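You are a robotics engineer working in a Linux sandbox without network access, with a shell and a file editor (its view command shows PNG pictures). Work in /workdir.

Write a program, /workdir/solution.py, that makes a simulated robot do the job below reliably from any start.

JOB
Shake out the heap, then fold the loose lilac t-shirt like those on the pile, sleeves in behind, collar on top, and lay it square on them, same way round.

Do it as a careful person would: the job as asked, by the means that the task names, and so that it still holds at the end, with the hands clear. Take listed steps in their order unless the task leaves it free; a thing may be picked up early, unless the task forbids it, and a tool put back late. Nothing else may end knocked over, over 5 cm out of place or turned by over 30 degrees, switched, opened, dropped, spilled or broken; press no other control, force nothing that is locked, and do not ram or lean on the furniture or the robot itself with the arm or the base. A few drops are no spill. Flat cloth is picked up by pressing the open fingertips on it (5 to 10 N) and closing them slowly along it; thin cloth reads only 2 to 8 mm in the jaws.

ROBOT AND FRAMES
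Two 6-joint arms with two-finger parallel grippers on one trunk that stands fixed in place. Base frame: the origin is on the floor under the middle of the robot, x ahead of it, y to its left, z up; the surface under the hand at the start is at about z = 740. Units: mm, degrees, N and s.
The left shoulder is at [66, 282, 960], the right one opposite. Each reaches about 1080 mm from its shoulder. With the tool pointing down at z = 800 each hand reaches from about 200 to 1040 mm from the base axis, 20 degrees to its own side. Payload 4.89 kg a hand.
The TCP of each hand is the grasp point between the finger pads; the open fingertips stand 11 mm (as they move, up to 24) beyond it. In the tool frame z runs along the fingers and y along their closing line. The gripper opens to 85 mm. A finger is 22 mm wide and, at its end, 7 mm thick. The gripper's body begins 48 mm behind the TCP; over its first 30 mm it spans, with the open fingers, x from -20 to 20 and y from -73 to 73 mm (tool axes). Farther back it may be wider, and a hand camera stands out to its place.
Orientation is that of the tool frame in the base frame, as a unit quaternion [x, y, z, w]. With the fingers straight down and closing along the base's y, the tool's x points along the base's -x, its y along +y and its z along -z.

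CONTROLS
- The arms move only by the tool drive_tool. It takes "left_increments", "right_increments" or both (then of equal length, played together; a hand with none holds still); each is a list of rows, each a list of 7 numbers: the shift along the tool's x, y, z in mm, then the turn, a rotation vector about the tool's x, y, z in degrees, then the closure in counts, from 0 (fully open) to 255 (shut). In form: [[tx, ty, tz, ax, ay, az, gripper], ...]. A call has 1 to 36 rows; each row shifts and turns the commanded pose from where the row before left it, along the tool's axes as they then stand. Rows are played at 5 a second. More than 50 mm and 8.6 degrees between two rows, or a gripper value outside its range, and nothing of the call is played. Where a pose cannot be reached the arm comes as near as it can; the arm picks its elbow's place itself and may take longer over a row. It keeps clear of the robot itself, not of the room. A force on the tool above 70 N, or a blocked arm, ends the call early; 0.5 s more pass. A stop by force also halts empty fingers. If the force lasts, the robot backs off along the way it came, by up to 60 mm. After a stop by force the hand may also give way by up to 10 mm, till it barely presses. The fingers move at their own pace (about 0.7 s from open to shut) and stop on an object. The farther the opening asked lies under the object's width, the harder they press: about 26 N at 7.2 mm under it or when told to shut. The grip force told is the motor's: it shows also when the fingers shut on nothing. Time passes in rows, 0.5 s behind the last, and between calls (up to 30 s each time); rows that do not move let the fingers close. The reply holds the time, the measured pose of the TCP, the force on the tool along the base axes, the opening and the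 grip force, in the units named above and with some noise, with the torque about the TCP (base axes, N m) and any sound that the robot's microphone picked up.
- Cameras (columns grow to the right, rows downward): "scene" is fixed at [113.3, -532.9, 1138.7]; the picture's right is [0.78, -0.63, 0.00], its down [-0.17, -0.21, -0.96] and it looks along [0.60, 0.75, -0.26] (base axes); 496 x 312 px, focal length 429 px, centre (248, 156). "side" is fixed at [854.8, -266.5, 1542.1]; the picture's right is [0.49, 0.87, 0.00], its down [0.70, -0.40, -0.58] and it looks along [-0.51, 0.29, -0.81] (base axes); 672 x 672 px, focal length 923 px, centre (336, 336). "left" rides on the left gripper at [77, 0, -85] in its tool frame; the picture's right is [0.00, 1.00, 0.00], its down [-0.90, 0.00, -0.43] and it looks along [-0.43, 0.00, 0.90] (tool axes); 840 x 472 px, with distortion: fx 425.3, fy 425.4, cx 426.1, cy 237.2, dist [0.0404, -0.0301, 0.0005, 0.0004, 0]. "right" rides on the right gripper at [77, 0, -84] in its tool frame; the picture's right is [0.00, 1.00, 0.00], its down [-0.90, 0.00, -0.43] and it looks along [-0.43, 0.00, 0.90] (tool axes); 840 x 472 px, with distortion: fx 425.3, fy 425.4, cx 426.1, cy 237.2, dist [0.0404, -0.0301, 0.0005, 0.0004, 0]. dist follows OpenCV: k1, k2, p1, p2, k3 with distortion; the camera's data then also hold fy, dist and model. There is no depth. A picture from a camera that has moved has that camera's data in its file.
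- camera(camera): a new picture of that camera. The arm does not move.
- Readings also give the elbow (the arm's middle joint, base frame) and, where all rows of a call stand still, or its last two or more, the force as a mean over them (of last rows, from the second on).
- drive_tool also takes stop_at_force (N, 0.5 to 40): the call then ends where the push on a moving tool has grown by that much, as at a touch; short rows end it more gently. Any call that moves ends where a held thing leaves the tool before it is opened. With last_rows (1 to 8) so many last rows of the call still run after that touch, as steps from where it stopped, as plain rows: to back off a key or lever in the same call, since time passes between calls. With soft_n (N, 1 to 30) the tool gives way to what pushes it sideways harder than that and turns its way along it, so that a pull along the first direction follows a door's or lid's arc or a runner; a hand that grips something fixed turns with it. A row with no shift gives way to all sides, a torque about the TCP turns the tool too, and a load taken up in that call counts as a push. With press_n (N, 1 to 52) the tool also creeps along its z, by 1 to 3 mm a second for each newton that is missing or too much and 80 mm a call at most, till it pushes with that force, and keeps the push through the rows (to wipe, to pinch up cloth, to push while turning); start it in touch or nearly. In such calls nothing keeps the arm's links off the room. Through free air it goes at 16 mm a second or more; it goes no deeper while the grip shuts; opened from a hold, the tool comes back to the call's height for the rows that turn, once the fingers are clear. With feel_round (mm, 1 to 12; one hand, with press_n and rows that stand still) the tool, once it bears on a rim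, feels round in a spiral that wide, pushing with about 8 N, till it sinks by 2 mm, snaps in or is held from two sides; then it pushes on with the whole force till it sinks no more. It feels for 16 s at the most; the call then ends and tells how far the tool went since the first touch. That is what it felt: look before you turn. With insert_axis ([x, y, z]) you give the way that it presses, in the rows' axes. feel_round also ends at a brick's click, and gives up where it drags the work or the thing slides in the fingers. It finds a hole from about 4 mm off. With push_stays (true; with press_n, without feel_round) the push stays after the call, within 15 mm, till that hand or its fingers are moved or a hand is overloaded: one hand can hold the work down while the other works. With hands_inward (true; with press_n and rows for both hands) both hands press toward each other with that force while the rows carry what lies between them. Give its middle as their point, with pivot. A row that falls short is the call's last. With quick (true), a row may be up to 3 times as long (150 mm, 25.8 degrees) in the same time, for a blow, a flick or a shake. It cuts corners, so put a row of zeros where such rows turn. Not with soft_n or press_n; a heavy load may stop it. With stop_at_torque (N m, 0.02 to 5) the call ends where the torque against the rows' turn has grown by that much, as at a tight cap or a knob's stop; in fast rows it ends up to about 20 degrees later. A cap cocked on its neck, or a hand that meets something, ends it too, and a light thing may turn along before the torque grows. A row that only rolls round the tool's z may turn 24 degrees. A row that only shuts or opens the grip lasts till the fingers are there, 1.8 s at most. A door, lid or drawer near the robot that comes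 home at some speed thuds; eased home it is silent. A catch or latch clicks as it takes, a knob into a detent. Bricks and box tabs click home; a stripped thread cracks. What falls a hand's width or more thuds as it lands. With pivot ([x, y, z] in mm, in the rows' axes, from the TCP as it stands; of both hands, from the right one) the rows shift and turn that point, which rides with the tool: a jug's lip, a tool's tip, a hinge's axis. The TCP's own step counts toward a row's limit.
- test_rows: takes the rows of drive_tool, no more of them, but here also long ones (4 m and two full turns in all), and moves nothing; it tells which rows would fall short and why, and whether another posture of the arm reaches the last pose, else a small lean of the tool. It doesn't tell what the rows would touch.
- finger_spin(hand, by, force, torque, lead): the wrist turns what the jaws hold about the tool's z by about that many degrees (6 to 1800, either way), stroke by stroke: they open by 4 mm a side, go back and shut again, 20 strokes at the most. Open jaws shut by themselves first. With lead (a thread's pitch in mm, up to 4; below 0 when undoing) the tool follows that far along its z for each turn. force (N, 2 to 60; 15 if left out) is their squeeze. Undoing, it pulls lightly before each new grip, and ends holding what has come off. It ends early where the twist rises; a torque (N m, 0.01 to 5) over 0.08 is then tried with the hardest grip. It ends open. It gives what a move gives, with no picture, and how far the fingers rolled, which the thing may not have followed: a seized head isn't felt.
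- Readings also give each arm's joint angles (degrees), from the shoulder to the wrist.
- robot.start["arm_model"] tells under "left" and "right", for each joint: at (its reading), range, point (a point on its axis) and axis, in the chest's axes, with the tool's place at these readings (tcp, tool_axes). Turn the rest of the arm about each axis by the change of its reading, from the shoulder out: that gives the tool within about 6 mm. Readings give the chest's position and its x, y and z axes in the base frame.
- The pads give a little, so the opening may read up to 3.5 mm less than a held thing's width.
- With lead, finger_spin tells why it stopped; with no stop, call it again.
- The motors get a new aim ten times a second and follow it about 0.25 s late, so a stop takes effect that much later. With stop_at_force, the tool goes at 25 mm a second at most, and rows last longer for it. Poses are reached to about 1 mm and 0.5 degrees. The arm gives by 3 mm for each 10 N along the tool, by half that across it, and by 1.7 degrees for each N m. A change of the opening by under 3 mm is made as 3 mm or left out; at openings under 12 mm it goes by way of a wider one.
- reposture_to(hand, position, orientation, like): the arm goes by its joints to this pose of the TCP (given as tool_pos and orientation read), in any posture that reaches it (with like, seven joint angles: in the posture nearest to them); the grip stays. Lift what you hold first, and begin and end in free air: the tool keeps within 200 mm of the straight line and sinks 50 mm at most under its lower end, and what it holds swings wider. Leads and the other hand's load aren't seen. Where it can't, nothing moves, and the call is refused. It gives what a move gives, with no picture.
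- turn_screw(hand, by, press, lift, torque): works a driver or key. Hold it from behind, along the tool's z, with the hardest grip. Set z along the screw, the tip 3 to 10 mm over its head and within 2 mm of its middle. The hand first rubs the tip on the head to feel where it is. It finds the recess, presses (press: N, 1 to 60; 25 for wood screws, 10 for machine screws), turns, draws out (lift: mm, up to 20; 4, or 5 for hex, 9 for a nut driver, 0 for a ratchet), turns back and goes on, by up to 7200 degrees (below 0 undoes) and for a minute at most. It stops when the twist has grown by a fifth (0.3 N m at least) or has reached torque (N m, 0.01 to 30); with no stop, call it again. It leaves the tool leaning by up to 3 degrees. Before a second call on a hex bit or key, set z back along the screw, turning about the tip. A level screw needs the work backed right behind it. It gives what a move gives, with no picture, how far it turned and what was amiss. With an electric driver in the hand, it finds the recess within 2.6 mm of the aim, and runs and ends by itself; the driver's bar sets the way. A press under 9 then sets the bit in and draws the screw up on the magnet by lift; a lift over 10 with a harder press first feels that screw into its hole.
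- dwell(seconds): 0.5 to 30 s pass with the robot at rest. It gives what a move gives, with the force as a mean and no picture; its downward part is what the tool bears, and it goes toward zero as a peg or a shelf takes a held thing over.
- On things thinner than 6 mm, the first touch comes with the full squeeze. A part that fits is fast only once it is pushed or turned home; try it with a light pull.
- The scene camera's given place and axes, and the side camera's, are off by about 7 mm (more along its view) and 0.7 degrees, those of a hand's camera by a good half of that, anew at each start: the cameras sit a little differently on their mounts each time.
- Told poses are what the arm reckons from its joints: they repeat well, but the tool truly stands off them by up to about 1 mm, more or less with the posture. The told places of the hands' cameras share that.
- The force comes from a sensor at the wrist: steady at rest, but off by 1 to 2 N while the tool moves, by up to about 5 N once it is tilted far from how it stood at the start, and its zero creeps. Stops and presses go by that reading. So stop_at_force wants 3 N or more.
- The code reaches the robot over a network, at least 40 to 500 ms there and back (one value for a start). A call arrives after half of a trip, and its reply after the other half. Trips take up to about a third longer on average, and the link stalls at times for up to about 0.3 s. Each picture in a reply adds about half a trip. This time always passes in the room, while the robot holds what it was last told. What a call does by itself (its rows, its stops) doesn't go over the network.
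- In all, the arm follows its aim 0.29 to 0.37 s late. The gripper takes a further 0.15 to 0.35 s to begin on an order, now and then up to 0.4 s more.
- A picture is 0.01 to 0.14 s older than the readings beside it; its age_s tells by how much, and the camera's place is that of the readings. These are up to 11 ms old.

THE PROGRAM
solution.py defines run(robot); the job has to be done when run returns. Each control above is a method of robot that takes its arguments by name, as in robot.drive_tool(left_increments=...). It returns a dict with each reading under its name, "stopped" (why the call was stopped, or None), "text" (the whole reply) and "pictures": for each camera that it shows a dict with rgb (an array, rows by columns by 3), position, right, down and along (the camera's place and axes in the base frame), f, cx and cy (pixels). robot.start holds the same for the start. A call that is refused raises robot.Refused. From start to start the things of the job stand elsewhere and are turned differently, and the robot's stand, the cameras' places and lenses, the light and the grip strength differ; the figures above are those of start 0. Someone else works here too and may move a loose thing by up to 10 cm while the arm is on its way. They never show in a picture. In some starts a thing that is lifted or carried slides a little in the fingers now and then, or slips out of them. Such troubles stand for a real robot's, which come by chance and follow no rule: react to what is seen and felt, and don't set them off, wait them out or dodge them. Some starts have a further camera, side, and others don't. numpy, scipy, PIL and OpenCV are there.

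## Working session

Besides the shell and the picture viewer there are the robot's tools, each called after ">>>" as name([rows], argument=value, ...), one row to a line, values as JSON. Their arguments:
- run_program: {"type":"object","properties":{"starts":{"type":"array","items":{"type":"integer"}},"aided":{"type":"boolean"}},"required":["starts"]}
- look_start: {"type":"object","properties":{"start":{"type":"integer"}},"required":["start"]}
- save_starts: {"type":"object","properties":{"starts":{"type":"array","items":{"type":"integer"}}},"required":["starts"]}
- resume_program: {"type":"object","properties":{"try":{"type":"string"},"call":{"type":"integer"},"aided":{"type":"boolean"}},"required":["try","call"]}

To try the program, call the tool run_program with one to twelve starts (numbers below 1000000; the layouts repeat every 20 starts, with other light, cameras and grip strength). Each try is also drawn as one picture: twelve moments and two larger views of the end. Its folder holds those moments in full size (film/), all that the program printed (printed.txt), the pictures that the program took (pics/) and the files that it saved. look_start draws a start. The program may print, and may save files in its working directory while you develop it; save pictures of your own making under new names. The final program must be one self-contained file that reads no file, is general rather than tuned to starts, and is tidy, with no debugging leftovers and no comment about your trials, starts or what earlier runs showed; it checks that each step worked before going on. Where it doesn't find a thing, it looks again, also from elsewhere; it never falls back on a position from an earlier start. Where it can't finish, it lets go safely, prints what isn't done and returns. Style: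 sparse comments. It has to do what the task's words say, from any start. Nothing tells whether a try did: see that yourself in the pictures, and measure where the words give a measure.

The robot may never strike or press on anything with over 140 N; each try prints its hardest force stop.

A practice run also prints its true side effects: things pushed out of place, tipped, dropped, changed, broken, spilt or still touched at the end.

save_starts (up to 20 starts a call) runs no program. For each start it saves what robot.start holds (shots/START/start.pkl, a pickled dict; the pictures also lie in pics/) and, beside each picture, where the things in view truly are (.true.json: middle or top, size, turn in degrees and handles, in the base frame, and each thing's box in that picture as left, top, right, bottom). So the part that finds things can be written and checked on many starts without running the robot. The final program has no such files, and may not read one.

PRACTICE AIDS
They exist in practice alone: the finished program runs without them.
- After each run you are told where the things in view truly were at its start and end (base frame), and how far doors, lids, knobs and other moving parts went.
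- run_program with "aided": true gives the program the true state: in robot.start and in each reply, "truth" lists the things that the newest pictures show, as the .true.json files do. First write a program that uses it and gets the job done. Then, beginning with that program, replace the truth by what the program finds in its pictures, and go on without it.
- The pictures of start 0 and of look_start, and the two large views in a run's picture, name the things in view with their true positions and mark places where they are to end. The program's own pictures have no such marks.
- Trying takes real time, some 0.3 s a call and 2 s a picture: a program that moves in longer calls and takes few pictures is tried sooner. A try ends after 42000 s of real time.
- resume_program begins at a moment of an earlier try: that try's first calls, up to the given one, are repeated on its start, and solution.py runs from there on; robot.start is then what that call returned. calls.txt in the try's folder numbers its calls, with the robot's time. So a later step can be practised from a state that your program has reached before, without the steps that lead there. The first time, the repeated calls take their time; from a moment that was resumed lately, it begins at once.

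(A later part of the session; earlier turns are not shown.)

>>> run_program(starts=[41,49,76,50,59,44], aided=true)

```text
start 41: the program ran to its end; ended at 567 s after 234 calls; force stops 0; side effects: none; picture: runs/021_start41/film.png
truly, at the start (base frame, mm): lilac t-shirt middle [500.0, 52.0, 784.0], its own corners (two of the hem, then the upper outer ends) [[406.0, 44.0, 744.0], [510.0, 71.0, 742.0], [419.0, -73.0, 752.0], [431.0, 112.0, 741.0]], the middle of its top edge [609.0, 21.0, 745.0], 12% lying open; folded lilac t-shirt middle [536.0, 338.0, 769.0], turned -83.0 degrees; folded lilac t-shirt middle [550.0, 351.0, 749.0], turned -86.0 degrees
truly, at the end (base frame, mm): lilac t-shirt middle [526.0, 332.0, 795.0], its own corners (two of the hem, then the upper outer ends) [[647.0, 389.0, 788.0], [600.0, 304.0, 792.0], [619.0, 281.0, 799.0], [597.0, 390.0, 789.0]], the middle of its top edge [706.0, 367.0, 781.0], 29% lying open
-47. -111. -118. -120. -129. -135. -136. -136. -134. -133. -129. -126.]
199 t494 r14971 strip right 296 8.28 [-27. 145. 141. 140. 138. 138. 137. 135. 134. 132. 130. 127.] [ -47. -111. -118. -120. -129. -135. -136. -136. -134. -133. -129. -126.]
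201 t497 r14979 shift left [ 4. -2.]
202 t497 r14982 shift right [2. 4.]
204 t502 r15042 pressed {l:0.1 r:0.1} | l [302. -82. 741.] gap 48.8 grip 1 F [-0.2 0.8 5.7] r [ 313. -282. 742.] gap 48.4 grip 0 F [-0.9 0.3 5.1]
205 t505 r15112 closing | l [303. -83. 744.] gap 14.4 grip 3 F [1.1 0.1 7.9] r [ 313. -282. 744.] gap 14.4 grip 2 F [1.9 1. 6.2]
206 t511 r15299 pinched | l [302. -82. 744.] gap 7.6 grip 6 F [ 0. -1.9 7. ] r [ 313. -282. 745.] gap 7.6 grip 6 F [-0.1 0.3 5.4]
208 t514 r15399 across 673 35.9 449 511 -3.93 | l [ 355. -72. 1126.] gap 6.8 grip 3 F [-0.5 -1.9 -1.2] r [ 362. -288. 1126.] gap 6.4 grip 3 F [-0.2 0.4 -0.2]
214 t525 r15659 survey | truth [[752, -109, 749], [719, -196, 760], [700, -277, 757], [664, -100, 748]] neck [824.0, -136.0, 742.0] open 0.28 top 794.0
214 t525 r15659 packet 363 0.095 [ 35. 141. 138. 137. 136. 136. 137. 136. 127. 126. 114.] [-130. -138. -137. -138. -137. -136. -136. -133. -128. -129. -103.] [ 8. 0. -1. -1. -1. 1. 6. 10. 16. 27.]
216 t530 r15669 shift left [6. 2.]
217 t530 r15672 shift right [2. 8.]
219 t536 r15758 pressed {l:0.4 r:0.1} | l [494. -84. 745.] gap 60.4 grip 1 F [-0.6 -1. 5. ] r [ 489. -268. 743.] gap 60.8 grip 0 F [-0.3 -0.9 4.9]
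220 t538 r15885 closing | l [495. -85. 750.] gap 16.0 grip 5 F [ 0.6 -1.5 8.5] r [ 488. -267. 748.] gap 16.4 grip 5 F [-1.6 -0.8 9.3]
221 t541 r16004 pinched | l [495. -85. 751.] gap 8.8 grip 20 F [ 0. -1.2 8.1] r [ 489. -267. 749.] gap 8.4 grip 20 F [-0.1 0.9 7.5]
224 t549 r16295 hanging {l:[35.4 91.7] r:[ 15.1 -89.9]} 363 0 0 [ 0. -6.] | l [ 793. 457. 1163.] gap 7.6 grip 18 F [-0.5 -0.8 -0.1] r [ 793. 274. 1161.] gap 7.6 grip 19 F [ 0.3 -1.7 0.2]
226 t554 r16416 scene
228 t557 r16534 landed | l [388. 413. 798.] gap 8.0 grip 19 F [ 0.9 -0.3 1.6] r [386. 230. 797.] gap 7.6 grip 18 F [ 2.1 -0.2 2.1]
232 t564 r16640 inspect [[ 2.1 16.5] [ 8.4 -2.5]] 0.0987 -19.1 0.048 [363.8 321.3] 6.14 353 277 | truth [[647, 389, 788], [600, 304, 792], [619, 281, 799], [597, 390, 789]] neck [706.0, 367.0, 781.0] open 0.29 top 828.0 corners [[375.0, 455.0, 797.0], [373.0, 190.0, 797.0], [689.0, 194.0, 792.0], [683.0, 486.0, 805.0]] centre [526.0, 332.0, 795.0]
232 t564 r16640 scene
Not done: the shirt does not lie neatly folded on the pile (forced redo).

start 49: the program ran to its end; ended at 297 s after 129 calls; force stops 0; side effects: none; picture: runs/021_start49/film.png
truly, at the start (base frame, mm): lilac t-shirt middle [500.0, 52.0, 784.0], its own corners (two of the hem, then the upper outer ends) [[406.0, 44.0, 744.0], [510.0, 71.0, 742.0], [419.0, -73.0, 752.0], [431.0, 112.0, 741.0]], the middle of its top edge [609.0, 21.0, 745.0], 12% lying open; folded lilac t-shirt middle [531.0, 342.0, 769.0], turned -103.0 degrees; folded lilac t-shirt middle [547.0, 346.0, 749.0], turned -106.0 degrees
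truly, at the end (base frame, mm): lilac t-shirt middle [504.0, 351.0, 793.0], its own corners (two of the hem, then the upper outer ends) [[627.0, 405.0, 791.0], [581.0, 316.0, 808.0], [605.0, 249.0, 780.0], [597.0, 426.0, 788.0]], the middle of its top edge [693.0, 327.0, 781.0], 30% lying open
 131. 131. 129.] [ -59. -103. -109. -113. -121. -127. -131. -131. -131. -129. -129. -118.]
94 t226 r7934 strip right 356 7.05 [-21. 134. 133. 130. 133. 135. 131. 127. 123. 131. 131. 128.] [ -57. -102. -108. -114. -120. -126. -130. -131. -131. -129. -129. -117.]
96 t230 r7946 shift left [-6. 0.]
97 t230 r7949 shift right [-8. 0.]
99 t235 r8094 pressed {l:0.1 r:-0.4} | l [302. -82. 741.] gap 48.4 grip 0 F [0.4 0.3 4.8] r [ 311. -269. 741.] gap 48.4 grip 2 F [-0.3 -0.6 5.6]
100 t239 r8295 closing | l [303. -82. 744.] gap 12.5 grip 4 F [ 1.4 -0.2 5.9] r [ 312. -268. 744.] gap 12.8 grip 4 F [2.2 0.3 5.6]
101 t245 r8611 pinched | l [303. -82. 745.] gap 6.1 grip 10 F [ 2. -0.4 5.7] r [ 311. -268. 744.] gap 4.3 grip 30 F [0.7 0. 6.2]
103 t248 r8766 across 661 28.5 444 518 1.34 | l [ 348. -70. 1130.] gap 4.1 grip 29 F [ 0.7 -1.2 1.3] r [ 363. -273. 1131.] gap 4.3 grip 30 F [ 0.2 1.1 -1.4]
109 t259 r9245 survey | truth [[748, -75, 748], [738, -171, 758], [690, -282, 760], [656, -36, 751]] neck [816.0, -126.0, 742.0] open 0.27 top 781.0
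109 t259 r9245 packet 369 0.0829 [126. 133. 135. 132. 133. 135. 134. 135. 119. 116. 107.] [-125. -134. -134. -133. -132. -134. -133. -131. -108. -109. -95.] [ 7. 3. 1. -1. -1. -2. -0. 0. 1. 17.]
111 t263 r9257 shift left [-2. 0.]
112 t263 r9260 shift right [-4. -2.]
114 t268 r9380 pressed {l:-0.8 r:-0.3} | l [492. -71. 743.] gap 60.9 grip 1 F [-0.2 1. 4.2] r [ 504. -251. 742.] gap 60.9 grip 1 F [ 0.5 -0.7 4.3]
115 t270 r9517 closing | l [493. -71. 748.] gap 15.9 grip 8 F [ 1.5 -1.3 9.2] r [ 503. -251. 747.] gap 15.9 grip 8 F [-0.4 0.3 9.9]
116 t272 r9751 pinched | l [492. -71. 748.] gap 8.4 grip 30 F [-0.8 0.9 8. ] r [ 503. -251. 748.] gap 8.1 grip 23 F [-0.5 1.9 6.5]
119 t279 r10083 hanging {l:[21.4 89. ] r:[ 19. -90.8]} 369 0 0 [10. 2.] | l [ 793. 369. 1168.] gap 7.2 grip 28 F [ 0.3 -0.9 -0.6] r [ 746. 194. 1167.] gap 7.2 grip 21 F [-0.4 3. -1.8]
121 t283 r10280 scene
123 t286 r10454 landed | l [389. 465. 797.] gap 7.5 grip 29 F [ 2.6 -1.1 1.7] r [344. 291. 798.] gap 7.2 grip 22 F [2.4 0.6 0.9]
127 t293 r10659 inspect [[16.4 -3.7] [ 1.4 7. ]] 0.106 -0.511 0.0398 [354.3 385.3] -13.5 349 275 | truth [[627, 405, 791], [581, 316, 808], [605, 249, 780], [597, 426, 788]] neck [693.0, 327.0, 781.0] open 0.3 top 816.0 corners [[313.0, 256.0, 791.0], [658.0, 188.0, 789.0], [700.0, 446.0, 789.0], [368.0, 513.0, 795.0]] centre [504.0, 351.0, 793.0]
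127 t293 r10659 scene
Not done: the shirt does not lie neatly folded on the pile (forced redo).

start 76: the program ran to its end; ended at 456 s after 210 calls; force stops 0; side effects: none; picture: runs/021_start76/film.png
truly, at the start (base frame, mm): lilac t-shirt middle [666.0, 58.0, 784.0], its own corners (two of the hem, then the upper outer ends) [[760.0, 66.0, 744.0], [656.0, 39.0, 742.0], [746.0, 183.0, 752.0], [735.0, -2.0, 741.0]], the middle of its top edge [557.0, 89.0, 745.0], 12% lying open; folded lilac t-shirt middle [711.0, 471.0, 769.0], turned -82.0 degrees; folded lilac t-shirt middle [725.0, 486.0, 749.0], turned -84.0 degrees
truly, at the end (base frame, mm): lilac t-shirt middle [605.0, -118.0, 746.0], its own corners (two of the hem, then the upper outer ends) [[924.0, -346.0, 743.0], [938.0, 131.0, 748.0], [465.0, 215.0, 749.0], [418.0, -401.0, 758.0]], the middle of its top edge [525.0, -154.0, 746.0], 75% lying open
6.4 grip 0 F [ 0.8 -0.9 4.2]
157 t331 r11651 pressed {r:0.7} | r [ 608. -445. 739.] gap 57.1 grip 2 F [ 0.5 -0.5 6.6]
158 t333 r11716 closing | r [ 608. -445. 744.] gap 16.0 grip 5 F [-1.1 -1. 9.5]
159 t335 r11794 pinched | r [ 608. -445. 744.] gap 7.1 grip 14 F [-0.8 -0.9 6.5]
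163 t348 r12200 trail [ 652. -421.3] 423 | truth [[660, -503, 744], [679, -574, 800], [721, -530, 749], [651, -448, 741]] neck [738.0, -509.0, 828.0] open 0.09 top 1086.0
169 t361 r12494 pressed {r:0.5} | r [ 657. -441. 741.] gap 52.4 grip 0 F [ 0.7 -0.6 2.3]
170 t363 r12557 pressed {r:0.5} | r [ 657. -441. 740.] gap 52.9 grip 1 F [ 0.7 -0.2 5.6]
171 t365 r12629 closing | r [ 657. -441. 744.] gap 14.8 grip 2 F [-0.9 -0.5 5.7]
172 t371 r12820 pinched | r [ 657. -441. 744.] gap 7.7 grip 4 F [ 0.2 -2.1 5.7]
176 t383 r13108 trail [584.8 -29. ] 814 | truth [[714, -239, 747], [597, -33, 742], [656, -284, 741], [681, -542, 1045]] neck [717.0, -535.0, 774.0] open 0.26 top 1067.0
179 t388 r13235 pressed {l:0.7} | l [594. -48. 740.] gap 46.8 grip 1 F [-0.3 0.7 5.7] r [ 684. -538. 1049.] gap 6.8 grip 3 F [ 0.8 -0.4 -0.1]
180 t390 r13304 closing | l [594. -48. 742.] gap 12.8 grip 1 F [ 1.4 -0.8 5.8] r [ 684. -538. 1049.] gap 6.8 grip 2 F [ 0.8 -0.4 -0.5]
181 t392 r13357 pinched | l [594. -49. 742.] gap 2.7 grip 20 F [ 1.4 -0.6 6.2] r [ 684. -538. 1049.] gap 6.8 grip 3 F [ 0.6 -0.4 0. ]
183 t397 r13498 taut 704 0.45
184 t398 r13535 taut 736 1.15
185 t400 r13571 taut 768 2.6
192 t413 r13865 survey | truth [[799, -53, 759], [495, 266, 742], [875, -50, 741], [487, -464, 765]] neck [722.0, -385.0, 742.0] open 0.58 top 799.0
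192 t413 r13865 corners [(476 -497 97) (680 -443 134) (781 -349 130) (873 -29 108) (490 260 69)] 0
194 t418 r13875 shift left [2. 4.]
195 t418 r13877 shift right [0. 4.]
197 t422 r13963 pressed {l:-0.1 r:0.2} | l [860. -39. 743.] gap 46.8 grip 1 F [-0.2 0.4 5.5] r [ 488. -477. 743.] gap 46.8 grip 1 F [-0.4 -0.3 5.2]
198 t425 r14055 closing | l [860. -39. 744.] gap 12.4 grip 0 F [0.1 0.5 5.2] r [ 488. -477. 746.] gap 13.3 grip 3 F [-0.6 0.2 7.1]
199 t431 r14303 pinched | l [860. -39. 744.] gap 3.6 grip 20 F [-1. 0.7 6.9] r [ 487. -477. 746.] gap 6.8 grip 8 F [-0.1 -0.9 6.4]
201 t437 r14506 taut 612 0.55
202 t438 r14551 taut 644 2.45
209 t453 r14909 survey | truth [[924, -346, 743], [938, 131, 748], [465, 215, 749], [418, -401, 758]] neck [525.0, -154.0, 746.0] open 0.75 top 776.0
209 t453 r14909 corners [(427 -421 88) (925 -342 106) (948 120 79) (540 159 114) (450 228 57)] 1
QUIT

start 50: the program ran to its end; ended at 326 s after 166 calls; force stops 0; side effects: none; picture: runs/021_start50/film.png
truly, at the start (base frame, mm): lilac t-shirt middle [500.0, 52.0, 784.0], its own corners (two of the hem, then the upper outer ends) [[406.0, 44.0, 744.0], [510.0, 71.0, 742.0], [419.0, -73.0, 752.0], [431.0, 112.0, 741.0]], the middle of its top edge [609.0, 21.0, 745.0], 12% lying open; folded lilac t-shirt middle [511.0, 351.0, 769.0], turned -92.0 degrees; folded lilac t-shirt middle [528.0, 353.0, 749.0], turned -94.0 degrees
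truly, at the end (base frame, mm): lilac t-shirt middle [492.0, 349.0, 794.0], its own corners (two of the hem, then the upper outer ends) [[593.0, 391.0, 788.0], [572.0, 339.0, 797.0], [599.0, 283.0, 783.0], [597.0, 338.0, 786.0]], the middle of its top edge [673.0, 373.0, 781.0], 28% lying open
129 t270 r9698 packet 353 0.1 [ 59. 132. 134. 135. 134. 135. 132. 133. 122. 127. 88.] [ -55. -138. -135. -134. -134. -133. -132. -133. -116. -121. -62.] [11. 5. 2. -1. -4. -6. -3. 2. 11. 34.]
131 t273 r9710 shift left [2. 4.]
132 t273 r9712 shift right [4. 2.]
134 t278 r9864 pressed {l:0.8 r:1.2} | l [479. -65. 743.] gap 60.8 grip 2 F [-0.5 -0.3 6.1] r [ 483. -247. 743.] gap 60.4 grip 1 F [-0.8 1.6 4.9]
135 t280 r9973 closing | l [480. -65. 749.] gap 14.8 grip 4 F [0.2 0.4 7.4] r [ 482. -247. 748.] gap 14.4 grip 5 F [-2. 1.5 7.9]
136 t282 r10078 pinched | l [480. -65. 749.] gap 6.8 grip 21 F [ 0. -1.3 7.3] r [ 483. -247. 748.] gap 7.6 grip 17 F [-0.2 2.8 7.6]
140 t287 r10344 FAKE SLIP lift right False
142 t290 r10460 again
145 t293 r10515 survey | truth [[711, -107, 751], [706, -194, 749], [706, -247, 751], [648, -93, 749]] neck [790.0, -132.0, 742.0] open 0.27 top 790.0
145 t293 r10515 packet 347 0.101 [ 46. 130. 132. 133. 135. 132. 132. 133. 127. 127.] [-132. -134. -132. -133. -133. -134. -132. -133. -117. -121.] [ 4. -0. 0. -1. -3. -3. 2. 10. 18. 119.]
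147 t296 r10523 shift left [2. 4.]
148 t296 r10526 shift right [4. 2.]
150 t300 r10627 pressed {l:0.7 r:0.1} | l [476. -64. 743.] gap 60.8 grip 2 F [0. 0.6 5.9] r [ 469. -241. 743.] gap 60.4 grip 1 F [-1.4 0.6 3.5]
151 t302 r10710 pressed {l:0.7 r:0.1} | l [476. -64. 743.] gap 60.8 grip 2 F [0.1 1.3 7. ] r [ 469. -241. 742.] gap 61.2 grip 2 F [0.2 0.1 6.5]
152 t305 r10885 closing | l [477. -64. 748.] gap 15.6 grip 5 F [ 1.5 -1.3 8.3] r [ 469. -241. 748.] gap 14.0 grip 3 F [0.2 1.4 8.8]
153 t307 r11016 pinched | l [476. -64. 748.] gap 8.0 grip 28 F [ 0. -0.7 7. ] r [ 469. -241. 748.] gap 8.0 grip 29 F [-0.1 1.5 7.8]
156 t313 r11351 hanging {l:[30.4 87.8] r:[ 21. -88.9]} 347 0 0 [4. 4.] | l [ 763. 426. 1147.] gap 7.6 grip 27 F [-0.5 -1.1 -0.1] r [ 744. 251. 1145.] gap 7.6 grip 28 F [-0.7 -0.3 1.5]
158 t316 r11469 scene
160 t319 r11579 landed | l [368. 442. 797.] gap 7.6 grip 27 F [ 0.9 -0.6 0.4] r [352. 265. 797.] gap 7.6 grip 28 F [0.7 0.9 2.2]
164 t324 r11696 inspect [[ 3.3 -4.7] [ 3.8 8.3]] 0.114 -32 0.0644 [329. 358.5] -2.25 353 278 | truth [[593, 391, 788], [572, 339, 797], [599, 283, 783], [597, 338, 786]] neck [673.0, 373.0, 781.0] open 0.28 top 827.0 corners [[350.0, 474.0, 799.0], [329.0, 222.0, 783.0], [664.0, 214.0, 778.0], [651.0, 496.0, 784.0]] centre [492.0, 349.0, 794.0]
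164 t324 r11696 scene
Not done: the shirt does not lie neatly folded on the pile (its collar does not show in the middle).

start 59: the program ran to its end; ended at 539 s after 213 calls; force stops 0; side effects: none; picture: runs/021_start59/film.png
truly, at the start (base frame, mm): lilac t-shirt middle [566.0, 57.0, 784.0], its own corners (two of the hem, then the upper outer ends) [[660.0, 65.0, 744.0], [556.0, 39.0, 742.0], [647.0, 183.0, 752.0], [635.0, -2.0, 741.0]], the middle of its top edge [457.0, 89.0, 745.0], 12% lying open; folded lilac t-shirt middle [544.0, 487.0, 769.0], turned -101.0 degrees; folded lilac t-shirt middle [559.0, 489.0, 749.0], turned -103.0 degrees
truly, at the end (base frame, mm): lilac t-shirt middle [519.0, -175.0, 749.0], its own corners (two of the hem, then the upper outer ends) [[412.0, 246.0, 748.0], [654.0, -70.0, 742.0], [403.0, -457.0, 776.0], [795.0, -47.0, 750.0]], the middle of its top edge [647.0, -396.0, 742.0], 52% lying open
3018 taut 675 3.9
169 t416 r13442 survey | truth [[830, -368, 742], [839, 95, 749], [386, 205, 745], [323, -405, 755]] neck [462.0, -152.0, 755.0] open 0.73 top 781.0
169 t416 r13442 corners [(343 -440 112) (839 -366 106) (875 100 109) (462 155 107) (379 225 59)] 1
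171 t422 r13455 shift left [-14. 0.]
172 t422 r13458 shift right [-14. 6.]
174 t428 r13545 pressed {l:-0.8 r:-0.8} | l [847. 89. 740.] gap 46.4 grip 1 F [0. 0.1 6.2] r [ 813. -346. 740.] gap 46.4 grip 1 F [0.7 0.1 5.7]
175 t430 r13591 closing | l [846. 89. 742.] gap 14.1 grip 2 F [-0.6 0.3 5.4] r [ 812. -346. 743.] gap 14.1 grip 1 F [-0.4 0.3 5.8]
176 t436 r13761 pinched | l [846. 89. 742.] gap 3.3 grip 18 F [-0.9 0.8 7.1] r [ 813. -346. 743.] gap 4.8 grip 7 F [-0.1 0.4 5.8]
178 t442 r13876 taut 453 0.55
179 t444 r13909 taut 485 3.25
180 t447 r13974 hem hold 459 11 | truth [[830, -368, 742], [839, 95, 749], [386, 205, 745], [323, -405, 755]] neck [462.0, -152.0, 755.0] open 0.73 top 781.0
187 t463 r14271 survey | truth [[991, -262, 745], [984, 214, 751], [415, 220, 741], [454, -297, 745]] neck [325.0, -44.0, 742.0] open 0.91 top 778.0
187 t463 r14271 flat [327.6 -41.2] 1.89 686 0.0986 [ 74. 204. 307. 289. 263. 243. 243. 241. 241. 241. 243. 247.] [ -80. -218. -284. -286. -274. -242. -242. -242. -244. -242. -240. -248.]
190 t472 r14336 pressed {r:-1.3} | r [446. 247. 739.] gap 56.3 grip 2 F [ 0.5 -0.3 6.1]
191 t475 r14404 closing | r [445. 247. 744.] gap 11.2 grip 2 F [-0.3 -0.8 6.6]
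192 t478 r14479 pinched | r [445. 247. 744.] gap 4.4 grip 40 F [-0.1 -0.4 7.4]
196 t491 r14857 trail [ 637.9 -119.1] 717 | truth [[636, -117, 742], [632, -354, 743], [587, -549, 1038], [567, -182, 754]] neck [609.0, -509.0, 777.0] open 0.2 top 1071.0
199 t499 r15067 pressed {l:0} | l [ 633. -138. 740.] gap 46.4 grip 1 F [-0.3 0.3 5.6] r [ 587. -540. 1052.] gap 4.4 grip 40 F [ 0.5 0.4 -0.7]
200 t501 r15133 closing | l [ 634. -139. 742.] gap 12.3 grip 1 F [ 0.4 -0.4 7. ] r [ 587. -539. 1052.] gap 4.4 grip 40 F [ 0.3 0.3 -0.9]
201 t508 r15310 pinched | l [ 633. -139. 742.] gap 4.4 grip 5 F [-0.3 -0.1 7.3] r [ 587. -540. 1052.] gap 4.4 grip 40 F [ 0.2 0.1 -0.9]
203 t514 r15524 taut 691 0.95
204 t516 r15581 taut 723 1.6
205 t518 r15625 taut 755 3.6
212 t534 r16089 survey | truth [[412, 246, 748], [654, -70, 742], [403, -457, 776], [795, -47, 750]] neck [647.0, -396.0, 742.0] open 0.52 top 794.0
212 t534 r16089 corners [(380 -499 71) (607 -458 127) (726 -355 129) (819 -25 105) (684 0 127) (420 247 43) (393 -404 93)] 0
QUIT

start 44: the program ran to its end; ended at 555 s after 242 calls; force stops 0; side effects: none; picture: runs/021_start44/film.png
truly, at the start (base frame, mm): lilac t-shirt middle [500.0, 52.0, 784.0], its own corners (two of the hem, then the upper outer ends) [[406.0, 44.0, 744.0], [510.0, 71.0, 742.0], [419.0, -73.0, 752.0], [431.0, 112.0, 741.0]], the middle of its top edge [609.0, 21.0, 745.0], 12% lying open; folded lilac t-shirt middle [520.0, 509.0, 769.0], turned -90.0 degrees; folded lilac t-shirt middle [537.0, 513.0, 749.0], turned -92.0 degrees
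truly, at the end (base frame, mm): lilac t-shirt middle [493.0, 510.0, 794.0], its own corners (two of the hem, then the upper outer ends) [[581.0, 554.0, 794.0], [573.0, 506.0, 789.0], [593.0, 463.0, 784.0], [603.0, 594.0, 793.0]], the middle of its top edge [680.0, 504.0, 781.0], 28% lying open
2} | l [275. 52. 741.] gap 48.9 grip 1 F [0.3 1.2 5.5] r [ 311. -162. 741.] gap 48.3 grip 1 F [-0.5 -0.5 4.8]
208 t489 r14396 closing | l [276. 52. 744.] gap 12.9 grip 2 F [ 3.2 -0.7 7.8] r [ 312. -161. 744.] gap 12.9 grip 2 F [ 1.9 -0.1 6.5]
209 t491 r14489 pinched | l [275. 52. 744.] gap 0.0 grip 27 F [ 1.6 -0.8 5.3] r [ 311. -162. 744.] gap 4.5 grip 34 F [1.2 1.2 6. ]
213 t498 r14710 pressed {l:-0.5} | l [286. 47. 741.] gap 48.9 grip 1 F [ 0.2 -0.2 4.7] r [ 311. -161. 744.] gap 3.9 grip 33 F [ 0.2 -0.3 6.3]
214 t501 r14791 closing | l [287. 47. 744.] gap 13.5 grip 3 F [ 1.1 -0.6 7.8] r [ 311. -161. 744.] gap 3.9 grip 34 F [ 0.3 -0.1 6. ]
215 t506 r14995 pinched | l [287. 47. 744.] gap 6.9 grip 10 F [ 1.6 -0.7 5.7] r [ 311. -161. 744.] gap 3.9 grip 34 F [ 0. -0.2 5.9]
217 t509 r15096 across 682 35 439 497 -0.335 | l [ 343. 62. 1129.] gap 4.8 grip 4 F [ 0.9 -1.6 -0.9] r [ 353. -164. 1130.] gap 3.9 grip 34 F [ 0.1 1.6 -0.7]
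223 t520 r15348 survey | truth [[707, 24, 754], [720, -57, 748], [680, -124, 749], [632, 104, 754]] neck [803.0, 20.0, 742.0] open 0.28 top 781.0
223 t520 r15348 packet 368 0.0925 [ 75. 135. 134. 133. 133. 134. 133. 132. 125. 131. 120.] [-123. -134. -135. -134. -132. -133. -132. -131. -126. -123. -59.] [ 8. 0. -2. -1. -1. -1. 2. 4. 9.]
225 t524 r15356 shift left [0. 6.]
226 t524 r15359 shift right [-2. 2.]
228 t529 r15461 pressed {l:-0.6 r:-0.1} | l [463. 59. 742.] gap 60.9 grip 1 F [ 0.6 -0.3 4.6] r [ 468. -124. 743.] gap 60.3 grip 1 F [ 0.4 -0.3 4.8]
229 t531 r15542 closing | l [464. 59. 748.] gap 15.6 grip 5 F [ 3.3 -0.8 8.6] r [ 470. -123. 748.] gap 15.6 grip 6 F [2.2 1. 9.4]
230 t534 r15642 pinched | l [463. 59. 748.] gap 8.1 grip 33 F [ 0.7 -0.8 8.1] r [ 469. -123. 748.] gap 8.4 grip 29 F [1.6 0.1 6.8]
233 t541 r15889 hanging {l:[24.4 91.4] r:[ 16.3 -90. ]} 368 24 0 [6. 4.] | l [ 748. 598. 1165.] gap 7.5 grip 31 F [-0.2 -3.8 -0.9] r [ 738. 418. 1169.] gap 8.1 grip 28 F [ 2.3 6.9 -1. ]
235 t544 r16005 scene
237 t547 r16134 landed | l [360. 601. 796.] gap 7.5 grip 30 F [ 2.5 -0.7 0.5] r [351. 418. 799.] gap 8.1 grip 27 F [1.3 1. 0.9]
241 t554 r16243 inspect [[14.1 1.4] [-0.8 -3.4]] 0.103 -16 0.0657 [336.6 512.7] -0.434 355 278 | truth [[581, 554, 794], [573, 506, 789], [593, 463, 784], [603, 594, 793]] neck [680.0, 504.0, 781.0] open 0.28 top 823.0 corners [[338.0, 640.0, 801.0], [328.0, 383.0, 802.0], [666.0, 372.0, 781.0], [671.0, 644.0, 788.0]] centre [493.0, 510.0, 794.0]
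241 t554 r16243 scene
The shirt lies folded on the pile.
```

```bash
cd /workdir; cp -r runs/021_start* keep/; cd dev; for s in 41 49 76; do echo "=== $s"; grep -vE " (shift|pressed|closing|taut|survey|scene) ?" ../runs/021_start$s/printed.txt | sed 's/| truth.*//; s/ F \[[^]]*\]//g' | uniq | cut -c1-230; done
```

```text
=== 41
layout 1 {'redo': 1} Table(near=np.float64(250.0), far=np.float64(996.0), right=np.float64(-470.0)) [539. 340.2] 6.127931435968072 352.3741972895802 277.6368340457111
6 t6 r25 corners [(406 34 121) (433 -92 103) (587 -43 114) (651 110 112) (583 167 124) (410 118 137)] 0
6 t6 r25 tip [448. -90.]
12 t20 r526 pinched | r [457. -67. 742.] gap 7.6 grip 17
16 t35 r1207 trail [612.6 -81.3] 760 
21 t51 r1834 pinched | l [ 611. -102. 743.] gap 4.4 grip 5 r [ 533. -536. 1049.] gap 6.8 grip 16
33 t78 r2808 corners [(363 -671 52) (564 -581 128) (674 -476 129) (752 -157 114) (636 -124 139) (357 135 59) (309 -530 114)] 0
40 t96 r3240 pinched | l [ 733. -171. 743.] gap 4.4 grip 3 r [ 360. -645. 740.] gap 4.4 grip 2
   STOP 45 stopped in row 3 (right hand): the held thing left the tool; the commanded pose is now the measured one
46 t108 r3578 setback the shirt slipped out of the fingers | l [ 550. 314. 1510.] gap 2.4 grip 20 r [ 550. -454. 1510.] gap 0.0 grip 17
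53 t125 r4149 corners [(298 -306 129) (307 -390 106) (388 -501 73) (587 34 83) (503 167 77)] 0
53 t125 r4149 tip [ 384. -502.]
59 t139 r4486 pinched | r [ 384. -479. 740.] gap 4.8 grip 13
63 t154 r5165 trail [568.8 -86.8] 748 
68 t169 r5822 pinched | l [ 562. -107. 745.] gap 6.0 grip 12 r [ 529. -540. 1051.] gap 3.6 grip 21
79 t194 r6695 corners [(354 -604 80) (627 -473 126) (705 -352 118) (707 -25 87) (619 -22 120) (339 134 84)] 0
86 t214 r7345 pinched | l [691. -45. 742.] gap 6.0 grip 12 r [ 363. -583. 742.] gap 6.4 grip 7
96 t236 r8307 corners [(366 -583 49) (442 -502 132) (853 -432 93) (852 31 92) (441 75 119) (373 140 63)] 1
103 t252 r8733 pinched | l [841. 12. 743.] gap 3.2 grip 20 r [ 839. -418. 742.] gap 5.6 grip 2
107 t263 r9051 hem hold 453 7 
114 t278 r9458 flat [ 247.1 -153.7] 0.988 679 0.104 [ 83. 198. 293. 278. 257. 240. 241. 240. 239. 239. 238. 237.] [ -75. -220. -289. -274. -255. -241. -240. -239. -240. -239. -238. -243.]
120 t297 r9965 pinched | r [366. 120. 743.] gap 6.0 grip 10
124 t311 r10455 trail [ 534.5 -105.8] 728 
130 t330 r11169 pinched | l [ 533. -126. 742.] gap 6.4 grip 6 r [ 532. -536. 1048.] gap 5.2 grip 21
139 t352 r11850 corners [(377 -609 89) (489 -560 136) (625 -478 125) (762 -164 98) (628 -121 116) (355 133 71) (334 21 139)] 0
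146 t368 r12201 pinched | l [ 743. -175. 743.] gap 3.6 grip 21 r [ 379. -572. 745.] gap 9.6 grip 21
157 t391 r12949 corners [(308 -498 99) (803 -473 99) (853 -1 93) (451 50 116) (366 129 54)] 1
164 t410 r13266 pinched | l [841. -18. 743.] gap 6.8 grip 3 r [ 793. -453. 742.] gap 4.0 grip 7
167 t418 r13476 hem hold 428 8 
174 t434 r13754 flat [ 267.7 -175.5] 1.84 669 0.0153 [-61. 197. 299. 283. 259. 239. 239. 237. 234. 234. 234. 234.] [ -83. -235. -289. -273. -255. -241. -239. -237. -235. -233. -233. -239.]
181 t454 r14088 pinched | l [918. 65. 748.] gap 4.4 grip 5 r [381. 117. 749.] gap 6.8 grip 3
187 t465 r14364 half [ 270.6 -179.3] 4.29 [124.9 112. ] [-48. 126. 122. 124. 121. 123. 122. 120. 117. 115. 108. 104.] [ -66. -233. -273. -261. -244. -235. -237. -236. -236. -234. -237. -241.]
193 t483 r14709 pinched | l [ 404. -432. 750.] gap 5.2 grip 15 r [ 945. -355. 748.] gap 3.6 grip 8
199 t494 r14971 strip right 296 8.28 [-27. 145. 141. 140. 138. 138. 137. 135. 134. 132. 130. 127.] [ -47. -111. -118. -120. -129. -135. -136. -136. -134. -133. -129. -126.]
206 t511 r15299 pinched | l [302. -82. 744.] gap 7.6 grip 6 r [ 313. -282. 745.] gap 7.6 grip 6
208 t514 r15399 across 673 35.9 449 511 -3.93 | l [ 355. -72. 1126.] gap 6.8 grip 3 r [ 362. -288. 1126.] gap 6.4 grip 3
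214 t525 r15659 packet 363 0.095 [ 35. 141. 138. 137. 136. 136. 137. 136. 127. 126. 114.] [-130. -138. -137. -138. -137. -136. -136. -133. -128. -129. -103.] [ 8. 0. -1. -1. -1. 1. 6. 10. 16. 27.]
221 t541 r16004 pinched | l [495. -85. 751.] gap 8.8 grip 20 r [ 489. -267. 749.] gap 8.4 grip 20
224 t549 r16295 hanging {l:[35.4 91.7] r:[ 15.1 -89.9]} 363 0 0 [ 0. -6.] | l [ 793. 457. 1163.] gap 7.6 grip 18 r [ 793. 274. 1161.] gap 7.6 grip 19
228 t557 r16534 landed | l [388. 413. 798.] gap 8.0 grip 19 r [386. 230. 797.] gap 7.6 grip 18
232 t564 r16640 inspect [[ 2.1 16.5] [ 8.4 -2.5]] 0.0987 -19.1 0.048 [363.8 321.3] 6.14 353 277 
Not done: the shirt does not lie neatly folded on the pile (forced redo).
=== 49
layout 9 {'redo': 1} Table(near=np.float64(260.0), far=np.float64(1000.0), right=np.float64(-462.0)) [524.3 344.3] -13.639035133789637 349.0227793986519 274.59004053306785
6 t5 r22 corners [(439 -89 101) (592 -39 112) (650 112 112) (581 169 121) (419 121 136) (412 38 122)] 0
6 t5 r22 tip [442. -92.]
12 t23 r716 pinched | r [454. -70. 742.] gap 6.7 grip 15
16 t36 r1293 trail [ 625.5 -121. ] 721 
21 t51 r1944 pinched | l [ 626. -142. 742.] gap 4.9 grip 8 r [ 540. -540. 1051.] gap 6.4 grip 14
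33 t78 r2970 corners [(387 -686 50) (582 -583 128) (687 -478 133) (776 -164 105) (639 -126 109) (378 92 80) (330 -552 114)] 0
40 t102 r3515 pinched | l [ 756. -179. 743.] gap 4.1 grip 4 r [ 373. -669. 740.] gap 5.2 grip 6
51 t126 r4558 corners [(366 -599 49) (454 -531 105) (850 -463 98) (857 -4 81) (463 30 109) (375 104 50)] 1
58 t143 r5135 pinched | l [843. -21. 743.] gap 3.2 grip 10 r [ 832. -448. 742.] gap 7.2 grip 7
62 t153 r5529 hem hold 451 10.5 
69 t168 r5877 flat [ 283.6 -163.2] 0.343 658 0.0123 [ 68. 212. 270. 271. 259. 234. 234. 234. 233. 233. 235. 242.] [ -88. -232. -284. -261. -239. -234. -234. -234. -235. -233. -233. -234.]
75 t186 r6344 pinched | l [925. 62. 747.] gap 3.5 grip 4 r [400. 95. 749.] gap 4.3 grip 30
81 t196 r6794 half [ 283.5 -163.3] 2.31 [111.5 135.5] [-62. 108. 110. 113. 119. 125. 124. 124. 123. 133. 134. 132.] [ -88. -226. -285. -261. -239. -234. -234. -235. -233. -234. -234. -230.]
88 t216 r7400 pinched | l [ 409. -438. 750.] gap 6.4 grip 13 r [ 944. -359. 747.] gap 4.9 grip 18
94 t226 r7934 strip right 356 7.09 [-22. 133. 132. 129. 132. 135. 131. 127. 123. 131. 131. 129.] [ -59. -103. -109. -113. -121. -127. -131. -131. -131. -129. -129. -118.]
94 t226 r7934 strip right 356 7.05 [-21. 134. 133. 130. 133. 135. 131. 127. 123. 131. 131. 128.] [ -57. -102. -108. -114. -120. -126. -130. -131. -131. -129. -129. -117.]
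101 t245 r8611 pinched | l [303. -82. 745.] gap 6.1 grip 10 r [ 311. -268. 744.] gap 4.3 grip 30
103 t248 r8766 across 661 28.5 444 518 1.34 | l [ 348. -70. 1130.] gap 4.1 grip 29 r [ 363. -273. 1131.] gap 4.3 grip 30
109 t259 r9245 packet 369 0.0829 [126. 133. 135. 132. 133. 135. 134. 135. 119. 116. 107.] [-125. -134. -134. -133. -132. -134. -133. -131. -108. -109. -95.] [ 7. 3. 1. -1. -1. -2. -0. 0. 1. 17.]
116 t272 r9751 pinched | l [492. -71. 748.] gap 8.4 grip 30 r [ 503. -251. 748.] gap 8.1 grip 23
119 t279 r10083 hanging {l:[21.4 89. ] r:[ 19. -90.8]} 369 0 0 [10. 2.] | l [ 793. 369. 1168.] gap 7.2 grip 28 r [ 746. 194. 1167.] gap 7.2 grip 21
123 t286 r10454 landed | l [389. 465. 797.] gap 7.5 grip 29 r [344. 291. 798.] gap 7.2 grip 22
127 t293 r10659 inspect [[16.4 -3.7] [ 1.4 7. ]] 0.106 -0.511 0.0398 [354.3 385.3] -13.5 349 275 
Not done: the shirt does not lie neatly folded on the pile (forced redo).
=== 76
layout 16 {'redo': 1} Table(near=np.float64(404.0), far=np.float64(1142.0), right=np.float64(-416.0)) [701.3 477.4] 7.2501690422183165 352.9418802111045 278.60492623639794
6 t6 r24 corners [(564 44 137) (633 -37 128) (795 11 118) (741 190 103) (583 146 104)] 0
6 t6 r24 tip [738. 194.]
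11 t22 r677 pinched | r [725. 175. 744.] gap 6.5 grip 10
15 t35 r1224 trail [605.2 -29.2] 810 
20 t45 r1647 pinched | l [610. -49. 741.] gap 4.1 grip 19 r [ 683. -540. 1049.] gap 5.3 grip 20
31 t66 r2463 corners [(481 -543 83) (703 -440 124) (803 -318 114) (859 -21 114) (761 15 124) (475 245 56)] 0
38 t84 r2957 pinched | l [845. -28. 743.] gap 4.4 grip 3 r [ 480. -518. 742.] gap 4.1 grip 20
49 t105 r3614 corners [(427 -454 76) (534 -384 118) (934 -314 100) (932 152 80) (546 177 101) (450 244 63)] 1
56 t119 r4136 pinched | l [922. 144. 743.] gap 5.6 grip 2 r [ 923. -298. 742.] gap 3.6 grip 20
60 t128 r4535 hem hold 464 33 
67 t143 r5053 flat [422.9 -45.7] 0.843 657 0.0141 [-67. 200. 295. 276. 257. 238. 236. 237. 238. 239. 240. 241.] [ -93. -232. -287. -266. -245. -236. -237. -238. -238. -237. -238. -239.]
73 t158 r5545 pinched | l [983. 196. 748.] gap 3.6 grip 20 r [533. 251. 749.] gap 7.1 grip 6
79 t169 r5864 half [421.6 -30.4] 1.48 [126.7 131. ] [ 65. 132. 131. 127. 125. 126. 128. 131. 131. 128. 132. 143.] [ -93. -228. -290. -269. -251. -238. -238. -237. -237. -237. -238. -240.]
86 t187 r6344 pinched | l [ 540. -306. 750.] gap 6.0 grip 9 r [ 999. -238. 748.] gap 3.6 grip 7
92 t197 r6766 strip left 638 19 [-53. 149. 146. 138. 133. 131. 130. 132. 131. 128. 128. 141.] [ -71. -120. -123. -125. -127. -132. -131. -131. -130. -129. -133. -132.]
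98 t212 r7177 pinched | l [1052. 137. 750.] gap 3.6 grip 3
103 t219 r7445 strip left 56 9.23 [-48. 151. 145. 138. 132. 132. 132. 134. 134. 131. 130. 127.] [ -70. -120. -122. -126. -128. -132. -134. -133. -133. -131. -137. -136.]
110 t234 r8175 pinched | l [459. 75. 745.] gap 8.0 grip 6 r [ 462. -148. 745.] gap 8.0 grip 6
112 t237 r8345 across 661 42 458 526 1.26 | l [ 493. 87. 1121.] gap 4.1 grip 20 r [ 527. -152. 1120.] gap 6.0 grip 2
118 t248 r8726 packet 354 0.16 [ 78. 135. 138. 139. 139. 142. 145. 143. 130. 135. -101.] [ -64. -143. -138. -138. -135. -152. -148. -137. -120. -120. -113.] [162. 7. 4. 1. -2. -5. -4. -0. 3. 10.]
125 t261 r9219 pinched | l [647. 82. 749.] gap 8.3 grip 20 r [ 659. -118. 748.] gap 7.7 grip 18
128 t268 r9643 hanging {l:[19.7 97.4] r:[ 24.3 -102.7]} 354 180 330 [4. 4.] | l [ 428. 537. 1154.] gap 7.7 grip 18 r [ 456. 339. 1153.] gap 6.8 grip 17
132 t273 r9935 landed | l [536. 551. 797.] gap 7.7 grip 18 r [566. 352. 797.] gap 6.8 grip 17
136 t280 r10077 inspect [[ 5.3 17.8] [13.2 15.4]] 0.099 21.7 0.0754 [526.3 454.5] 7.28 353 279 
137 t280 r10079 setback it sticks out over the pile | 
143 t296 r10697 pinched | l [597. 463. 784.] gap 8.3 grip 7
144 t298 r10780 setback it sticks out over the pile | l [ 597. 463. 1262.] gap 7.7 grip 6
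152 t319 r11367 corners [(601 -468 123) (707 -178 102) (541 -145 111)] 0
152 t319 r11367 tip [ 612. -468.]
159 t335 r11794 pinched | r [ 608. -445. 744.] gap 7.1 grip 14
163 t348 r12200 trail [ 652. -421.3] 423 
172 t371 r12820 pinched | r [ 657. -441. 744.] gap 7.7 grip 4
176 t383 r13108 trail [584.8 -29. ] 814 
181 t392 r13357 pinched | l [594. -49. 742.] gap 2.7 grip 20 r [ 684. -538. 1049.] gap 6.8 grip 3
192 t413 r13865 corners [(476 -497 97) (680 -443 134) (781 -349 130) (873 -29 108) (490 260 69)] 0
199 t431 r14303 pinched | l [860. -39. 744.] gap 3.6 grip 20 r [ 487. -477. 746.] gap 6.8 grip 8
209 t453 r14909 corners [(427 -421 88) (925 -342 106) (948 120 79) (540 159 114) (450 228 57)] 1
QUIT
```

```bash
cd /workdir/dev; for s in 50 59 44; do echo "=== $s"; grep -vE " (shift|pressed|closing|taut|survey|scene|pinched) ?" ../runs/021_start$s/printed.txt | sed 's/| truth.*//; s/ F \[[^]]*\]//g' | uniq | cut -c1-230; done; sed -i "s/re.findall(r'inspect .*\\\\\] \\\\\[/re.findall(r'inspect .*? \\\\[/" fin.py; grep -n findall fin.py; python3 fin.py ../runs/021_start{41,49,50,44}
```

```text
=== 50
layout 10 {'slips': [('lift', 'left', 1), ('', '', 0), ('lift', 'right', 1)]} Table(near=np.float64(252.0), far=np.float64(990.0), right=np.float64(-468.0)) [505.5 351.4] -2.20259802102992 353.4170954390247 278.29571477970535
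6 t5 r23 corners [(406 32 121) (434 -93 103) (586 -43 114) (650 109 113) (582 166 123) (411 118 136)] 0
6 t5 r23 tip [432. -92.]
16 t34 r1200 trail [613.3 -83.4] 757 
32 t69 r2534 corners [(366 -629 53) (582 -531 126) (693 -431 131) (802 -120 106) (670 -76 116) (355 161 69) (330 -504 138)] 0
50 t107 r3738 corners [(352 -554 61) (433 -488 111) (847 -435 97) (862 31 81) (467 85 113) (369 164 54)] 1
61 t133 r4711 hem hold 460 5.5 
68 t147 r5134 flat [ 265.5 -143.1] 0.382 662 0.017 [ 64. 214. 293. 279. 261. 238. 238. 237. 237. 237. 240. 242.] [ -96. -234. -291. -267. -246. -236. -238. -237. -237. -238. -238. -238.]
82 t175 r5955 half [ 264.7 -146.8] 2.94 [116.1 116.3] [-70. 117. 116. 115. 116. 117. 116. 117. 118. 117. 110. 105.] [ -86. -227. -283. -263. -244. -238. -237. -238. -237. -238. -239. -236.]
97 t214 r7432 strip right 338 6.53 [-44. 133. 130. 131. 130. 131. 129. 130. 131. 130. 125. 119.] [ -62. -111. -110. -118. -123. -128. -131. -130. -130. -129. -126. -123.]
109 t236 r8440 FAKE SLIP lift left False
111 t239 r8570 again
123 t259 r9292 across 671 34.6 451 517 -13 | l [ 336. -49. 1128.] gap 6.4 grip 9 r [ 335. -258. 1127.] gap 4.4 grip 28
129 t270 r9698 packet 353 0.1 [ 59. 132. 134. 135. 134. 135. 132. 133. 122. 127. 88.] [ -55. -138. -135. -134. -134. -133. -132. -133. -116. -121. -62.] [11. 5. 2. -1. -4. -6. -3. 2. 11. 34.]
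140 t287 r10344 FAKE SLIP lift right False
142 t290 r10460 again
145 t293 r10515 packet 347 0.101 [ 46. 130. 132. 133. 135. 132. 132. 133. 127. 127.] [-132. -134. -132. -133. -133. -134. -132. -133. -117. -121.] [ 4. -0. 0. -1. -3. -3. 2. 10. 18. 119.]
156 t313 r11351 hanging {l:[30.4 87.8] r:[ 21. -88.9]} 347 0 0 [4. 4.] | l [ 763. 426. 1147.] gap 7.6 grip 27 r [ 744. 251. 1145.] gap 7.6 grip 28
160 t319 r11579 landed | l [368. 442. 797.] gap 7.6 grip 27 r [352. 265. 797.] gap 7.6 grip 28
164 t324 r11696 inspect [[ 3.3 -4.7] [ 3.8 8.3]] 0.114 -32 0.0644 [329. 358.5] -2.25 353 278 
Not done: the shirt does not lie neatly folded on the pile (its collar does not show in the middle).
=== 59
layout 19 {'slips': [('plan', 'left', 1)]} Table(near=np.float64(310.0), far=np.float64(1066.0), right=np.float64(-418.0)) [539.8 491.7] -11.624111055276863 354.4080053636199 276.3913836810343
6 t7 r30 corners [(471 48 137) (542 -33 129) (707 20 120) (648 203 104) (489 155 107)] 0
6 t7 r30 tip [630. 204.]
15 t35 r1080 trail [533.6 -16.9] 819 
31 t76 r2670 corners [(400 -547 96) (655 -446 134) (762 -331 125) (811 0 108) (703 20 124) (420 253 55)] 0
48 t117 r4084 corners [(360 -464 64) (458 -394 126) (868 -311 115) (870 159 87) (470 189 109) (373 257 59)] 1
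59 t147 r5118 hem hold 460 11 
66 t163 r5580 flat [337.6 -50. ] 1.74 671 0.023 [ 67. 217. 290. 284. 280. 242. 240. 241. 243. 243. 243. 251.] [ -95. -233. -305. -286. -272. -242. -240. -240. -242. -243. -243. -243.]
79 t193 r6284 half [329. -43.4] 3.4 [119.1 132.3] [ 63. 120. 120. 118. 121. 123. 126. 126. 129. 131. 129. 128.] [ -96. -229. -309. -294. -280. -244. -241. -241. -242. -242. -241. -241.]
91 t222 r7174 strip left 62 5.53 [-51. 141. 138. 135. 131. 132. 131. 131. 132. 133. 129. 126.] [ -73. -125. -126. -128. -129. -130. -132. -131. -132. -132. -129. -128.]
91 t222 r7174 strip left 62 5.4 [-51. 141. 138. 135. 131. 132. 131. 131. 132. 133. 129. 126.] [ -73. -125. -127. -128. -129. -130. -132. -131. -132. -132. -129. -128.]
100 t244 r8149 across 689 36.8 458 507 1.18 | l [ 388. 58. 1127.] gap 4.4 grip 4 r [ 428. -162. 1127.] gap 4.0 grip 40
106 t256 r8619 packet 360 0.111 [ 50. 138. 144. 144. 144. 144. 144. 142. 138. 114. -72.] [ -98. -144. -144. -144. -144. -144. -144. -142. -140. -138. -123.] [ 8. 3. -0. -2. -3. -3. -0. 7. 18. 31.]
118 t282 r9679 FAKE SLIP plan left False
118 t282 r9679 setback fake slip | l [ 819. 528. 1184.] gap 0.0 grip 32 r [ 759. 343. 1160.] gap 6.8 grip 25
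124 t301 r10424 trail [ 718.7 -405.7] 480 
137 t335 r11456 trail [704.5 -59.1] 788 
152 t372 r12358 corners [(409 -454 95) (655 -368 134) (744 -264 135) (802 76 99) (671 94 128) (426 291 59)] 0
169 t416 r13442 corners [(343 -440 112) (839 -366 106) (875 100 109) (462 155 107) (379 225 59)] 1
180 t447 r13974 hem hold 459 11 
187 t463 r14271 flat [327.6 -41.2] 1.89 686 0.0986 [ 74. 204. 307. 289. 263. 243. 243. 241. 241. 241. 243. 247.] [ -80. -218. -284. -286. -274. -242. -242. -242. -244. -242. -240. -248.]
196 t491 r14857 trail [ 637.9 -119.1] 717 
212 t534 r16089 corners [(380 -499 71) (607 -458 127) (726 -355 129) (819 -25 105) (684 0 127) (420 247 43) (393 -404 93)] 0
QUIT
=== 44
layout 4 {'slips': [('', 'fold_side', 0), ('fold_side', 'right', 2)]} Table(near=np.float64(254.0), far=np.float64(1000.0), right=np.float64(-466.0)) [513.9 511.5] -0.45471524674055364 354.4952440189939 280.02298997841524
6 t6 r25 corners [(434 -88 102) (590 -37 113) (652 115 113) (581 173 124) (413 122 137) (408 40 120)] 0
6 t6 r25 tip [436. -90.]
16 t32 r1037 trail [ 641.5 -115.9] 731 
33 t72 r2596 corners [(369 -503 53) (571 -393 128) (676 -291 123) (768 25 108) (639 67 125) (337 299 62) (318 -360 123)] 0
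51 t116 r4106 corners [(356 -472 60) (447 -405 107) (842 -324 98) (848 144 90) (444 168 113) (365 228 67)] 1
62 t144 r5124 hem hold 467 0 
69 t159 r5562 flat [277.9 -35.5] 1.52 663 0.0228 [-67. 201. 298. 282. 262. 239. 237. 236. 236. 236. 237. 245.] [ -88. -231. -291. -266. -244. -238. -237. -237. -236. -236. -235. -241.]
82 t188 r6335 half [271.1 -29.4] 2.81 [123.2 136.7] [-68. 122. 123. 124. 125. 126. 129. 132. 133. 134. 135. 134.] [ -90. -227. -294. -272. -249. -238. -235. -236. -235. -236. -237. -242.]
95 t223 r7706 FAKE SLIP fold_side right False
95 t223 r7706 setback fake slip | l [ 392. -247. 821.] gap 3.3 grip 34 r [ 928. -179. 830.] gap 0.0 grip 27
99 t230 r7807 corners [(395 -321 106) (946 -180 109) (961 60 131) (944 131 97) (291 84 124) (268 -109 133)] 0
99 t230 r7807 tip [286. 78.]
109 t257 r8788 trail [ 459.6 -188.7] 652 
122 t293 r10040 trail [580.8 40.4] 876 
139 t334 r11339 corners [(366 -479 83) (697 -265 109) (839 -228 106) (745 93 127) (642 203 124) (343 301 79)] 0
156 t372 r12149 corners [(367 -471 50) (467 -389 116) (870 -322 93) (845 146 94) (433 191 130) (352 268 53)] 1
167 t399 r12674 hem hold 463 0 
174 t414 r12950 flat [268.7 -38.2] 0.987 669 0.0285 [ 85. 222. 295. 278. 257. 240. 239. 240. 241. 240. 239. 244.] [ -77. -198. -299. -284. -269. -242. -239. -240. -239. -240. -239. -240.]
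187 t445 r13556 half [262.3 -28.6] 1.91 [110.6 123.8] [ 84. 112. 112. 112. 114. 116. 116. 118. 120. 120. 124. 122.] [ -74. -194. -299. -289. -274. -241. -241. -241. -241. -239. -241. -240.]
202 t478 r14240 strip left 50 5.59 [-22. 149. 145. 138. 136. 133. 129. 128. 128. 125. 125. 123.] [ -40. -115. -121. -124. -126. -129. -129. -129. -128. -126. -125. -121.]
217 t509 r15096 across 682 35 439 497 -0.335 | l [ 343. 62. 1129.] gap 4.8 grip 4 r [ 353. -164. 1130.] gap 3.9 grip 34
223 t520 r15348 packet 368 0.0925 [ 75. 135. 134. 133. 133. 134. 133. 132. 125. 131. 120.] [-123. -134. -135. -134. -132. -133. -132. -131. -126. -123. -59.] [ 8. 0. -2. -1. -1. -1. 2. 4. 9.]
233 t541 r15889 hanging {l:[24.4 91.4] r:[ 16.3 -90. ]} 368 24 0 [6. 4.] | l [ 748. 598. 1165.] gap 7.5 grip 31 r [ 738. 418. 1169.] gap 8.1 grip 28
237 t547 r16134 landed | l [360. 601. 796.] gap 7.5 grip 30 r [351. 418. 799.] gap 8.1 grip 27
241 t554 r16243 inspect [[14.1 1.4] [-0.8 -3.4]] 0.103 -16 0.0657 [336.6 512.7] -0.434 355 278 
The shirt lies folded on the pile.
32:        m=re.findall(r'inspect .*? \[([-\d. ]+)\] ([-\d.e]+) (\d+) (\d+)',txt)
41 true [536.0, 338.0, 769.0] None seen [539. 340.] 6.14 seen in true frame [-4. -2.]
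49 true [531.0, 342.0, 769.0] None seen [524. 345.] -13.5 seen in true frame [ 7. -1.]
50 true [511.0, 352.0, 769.0] None seen [505. 352.] -2.25 seen in true frame [6. 1.]
44 true [520.0, 510.0, 769.0] None seen [514. 511.] -0.434 seen in true frame [ 6. -1.]
```

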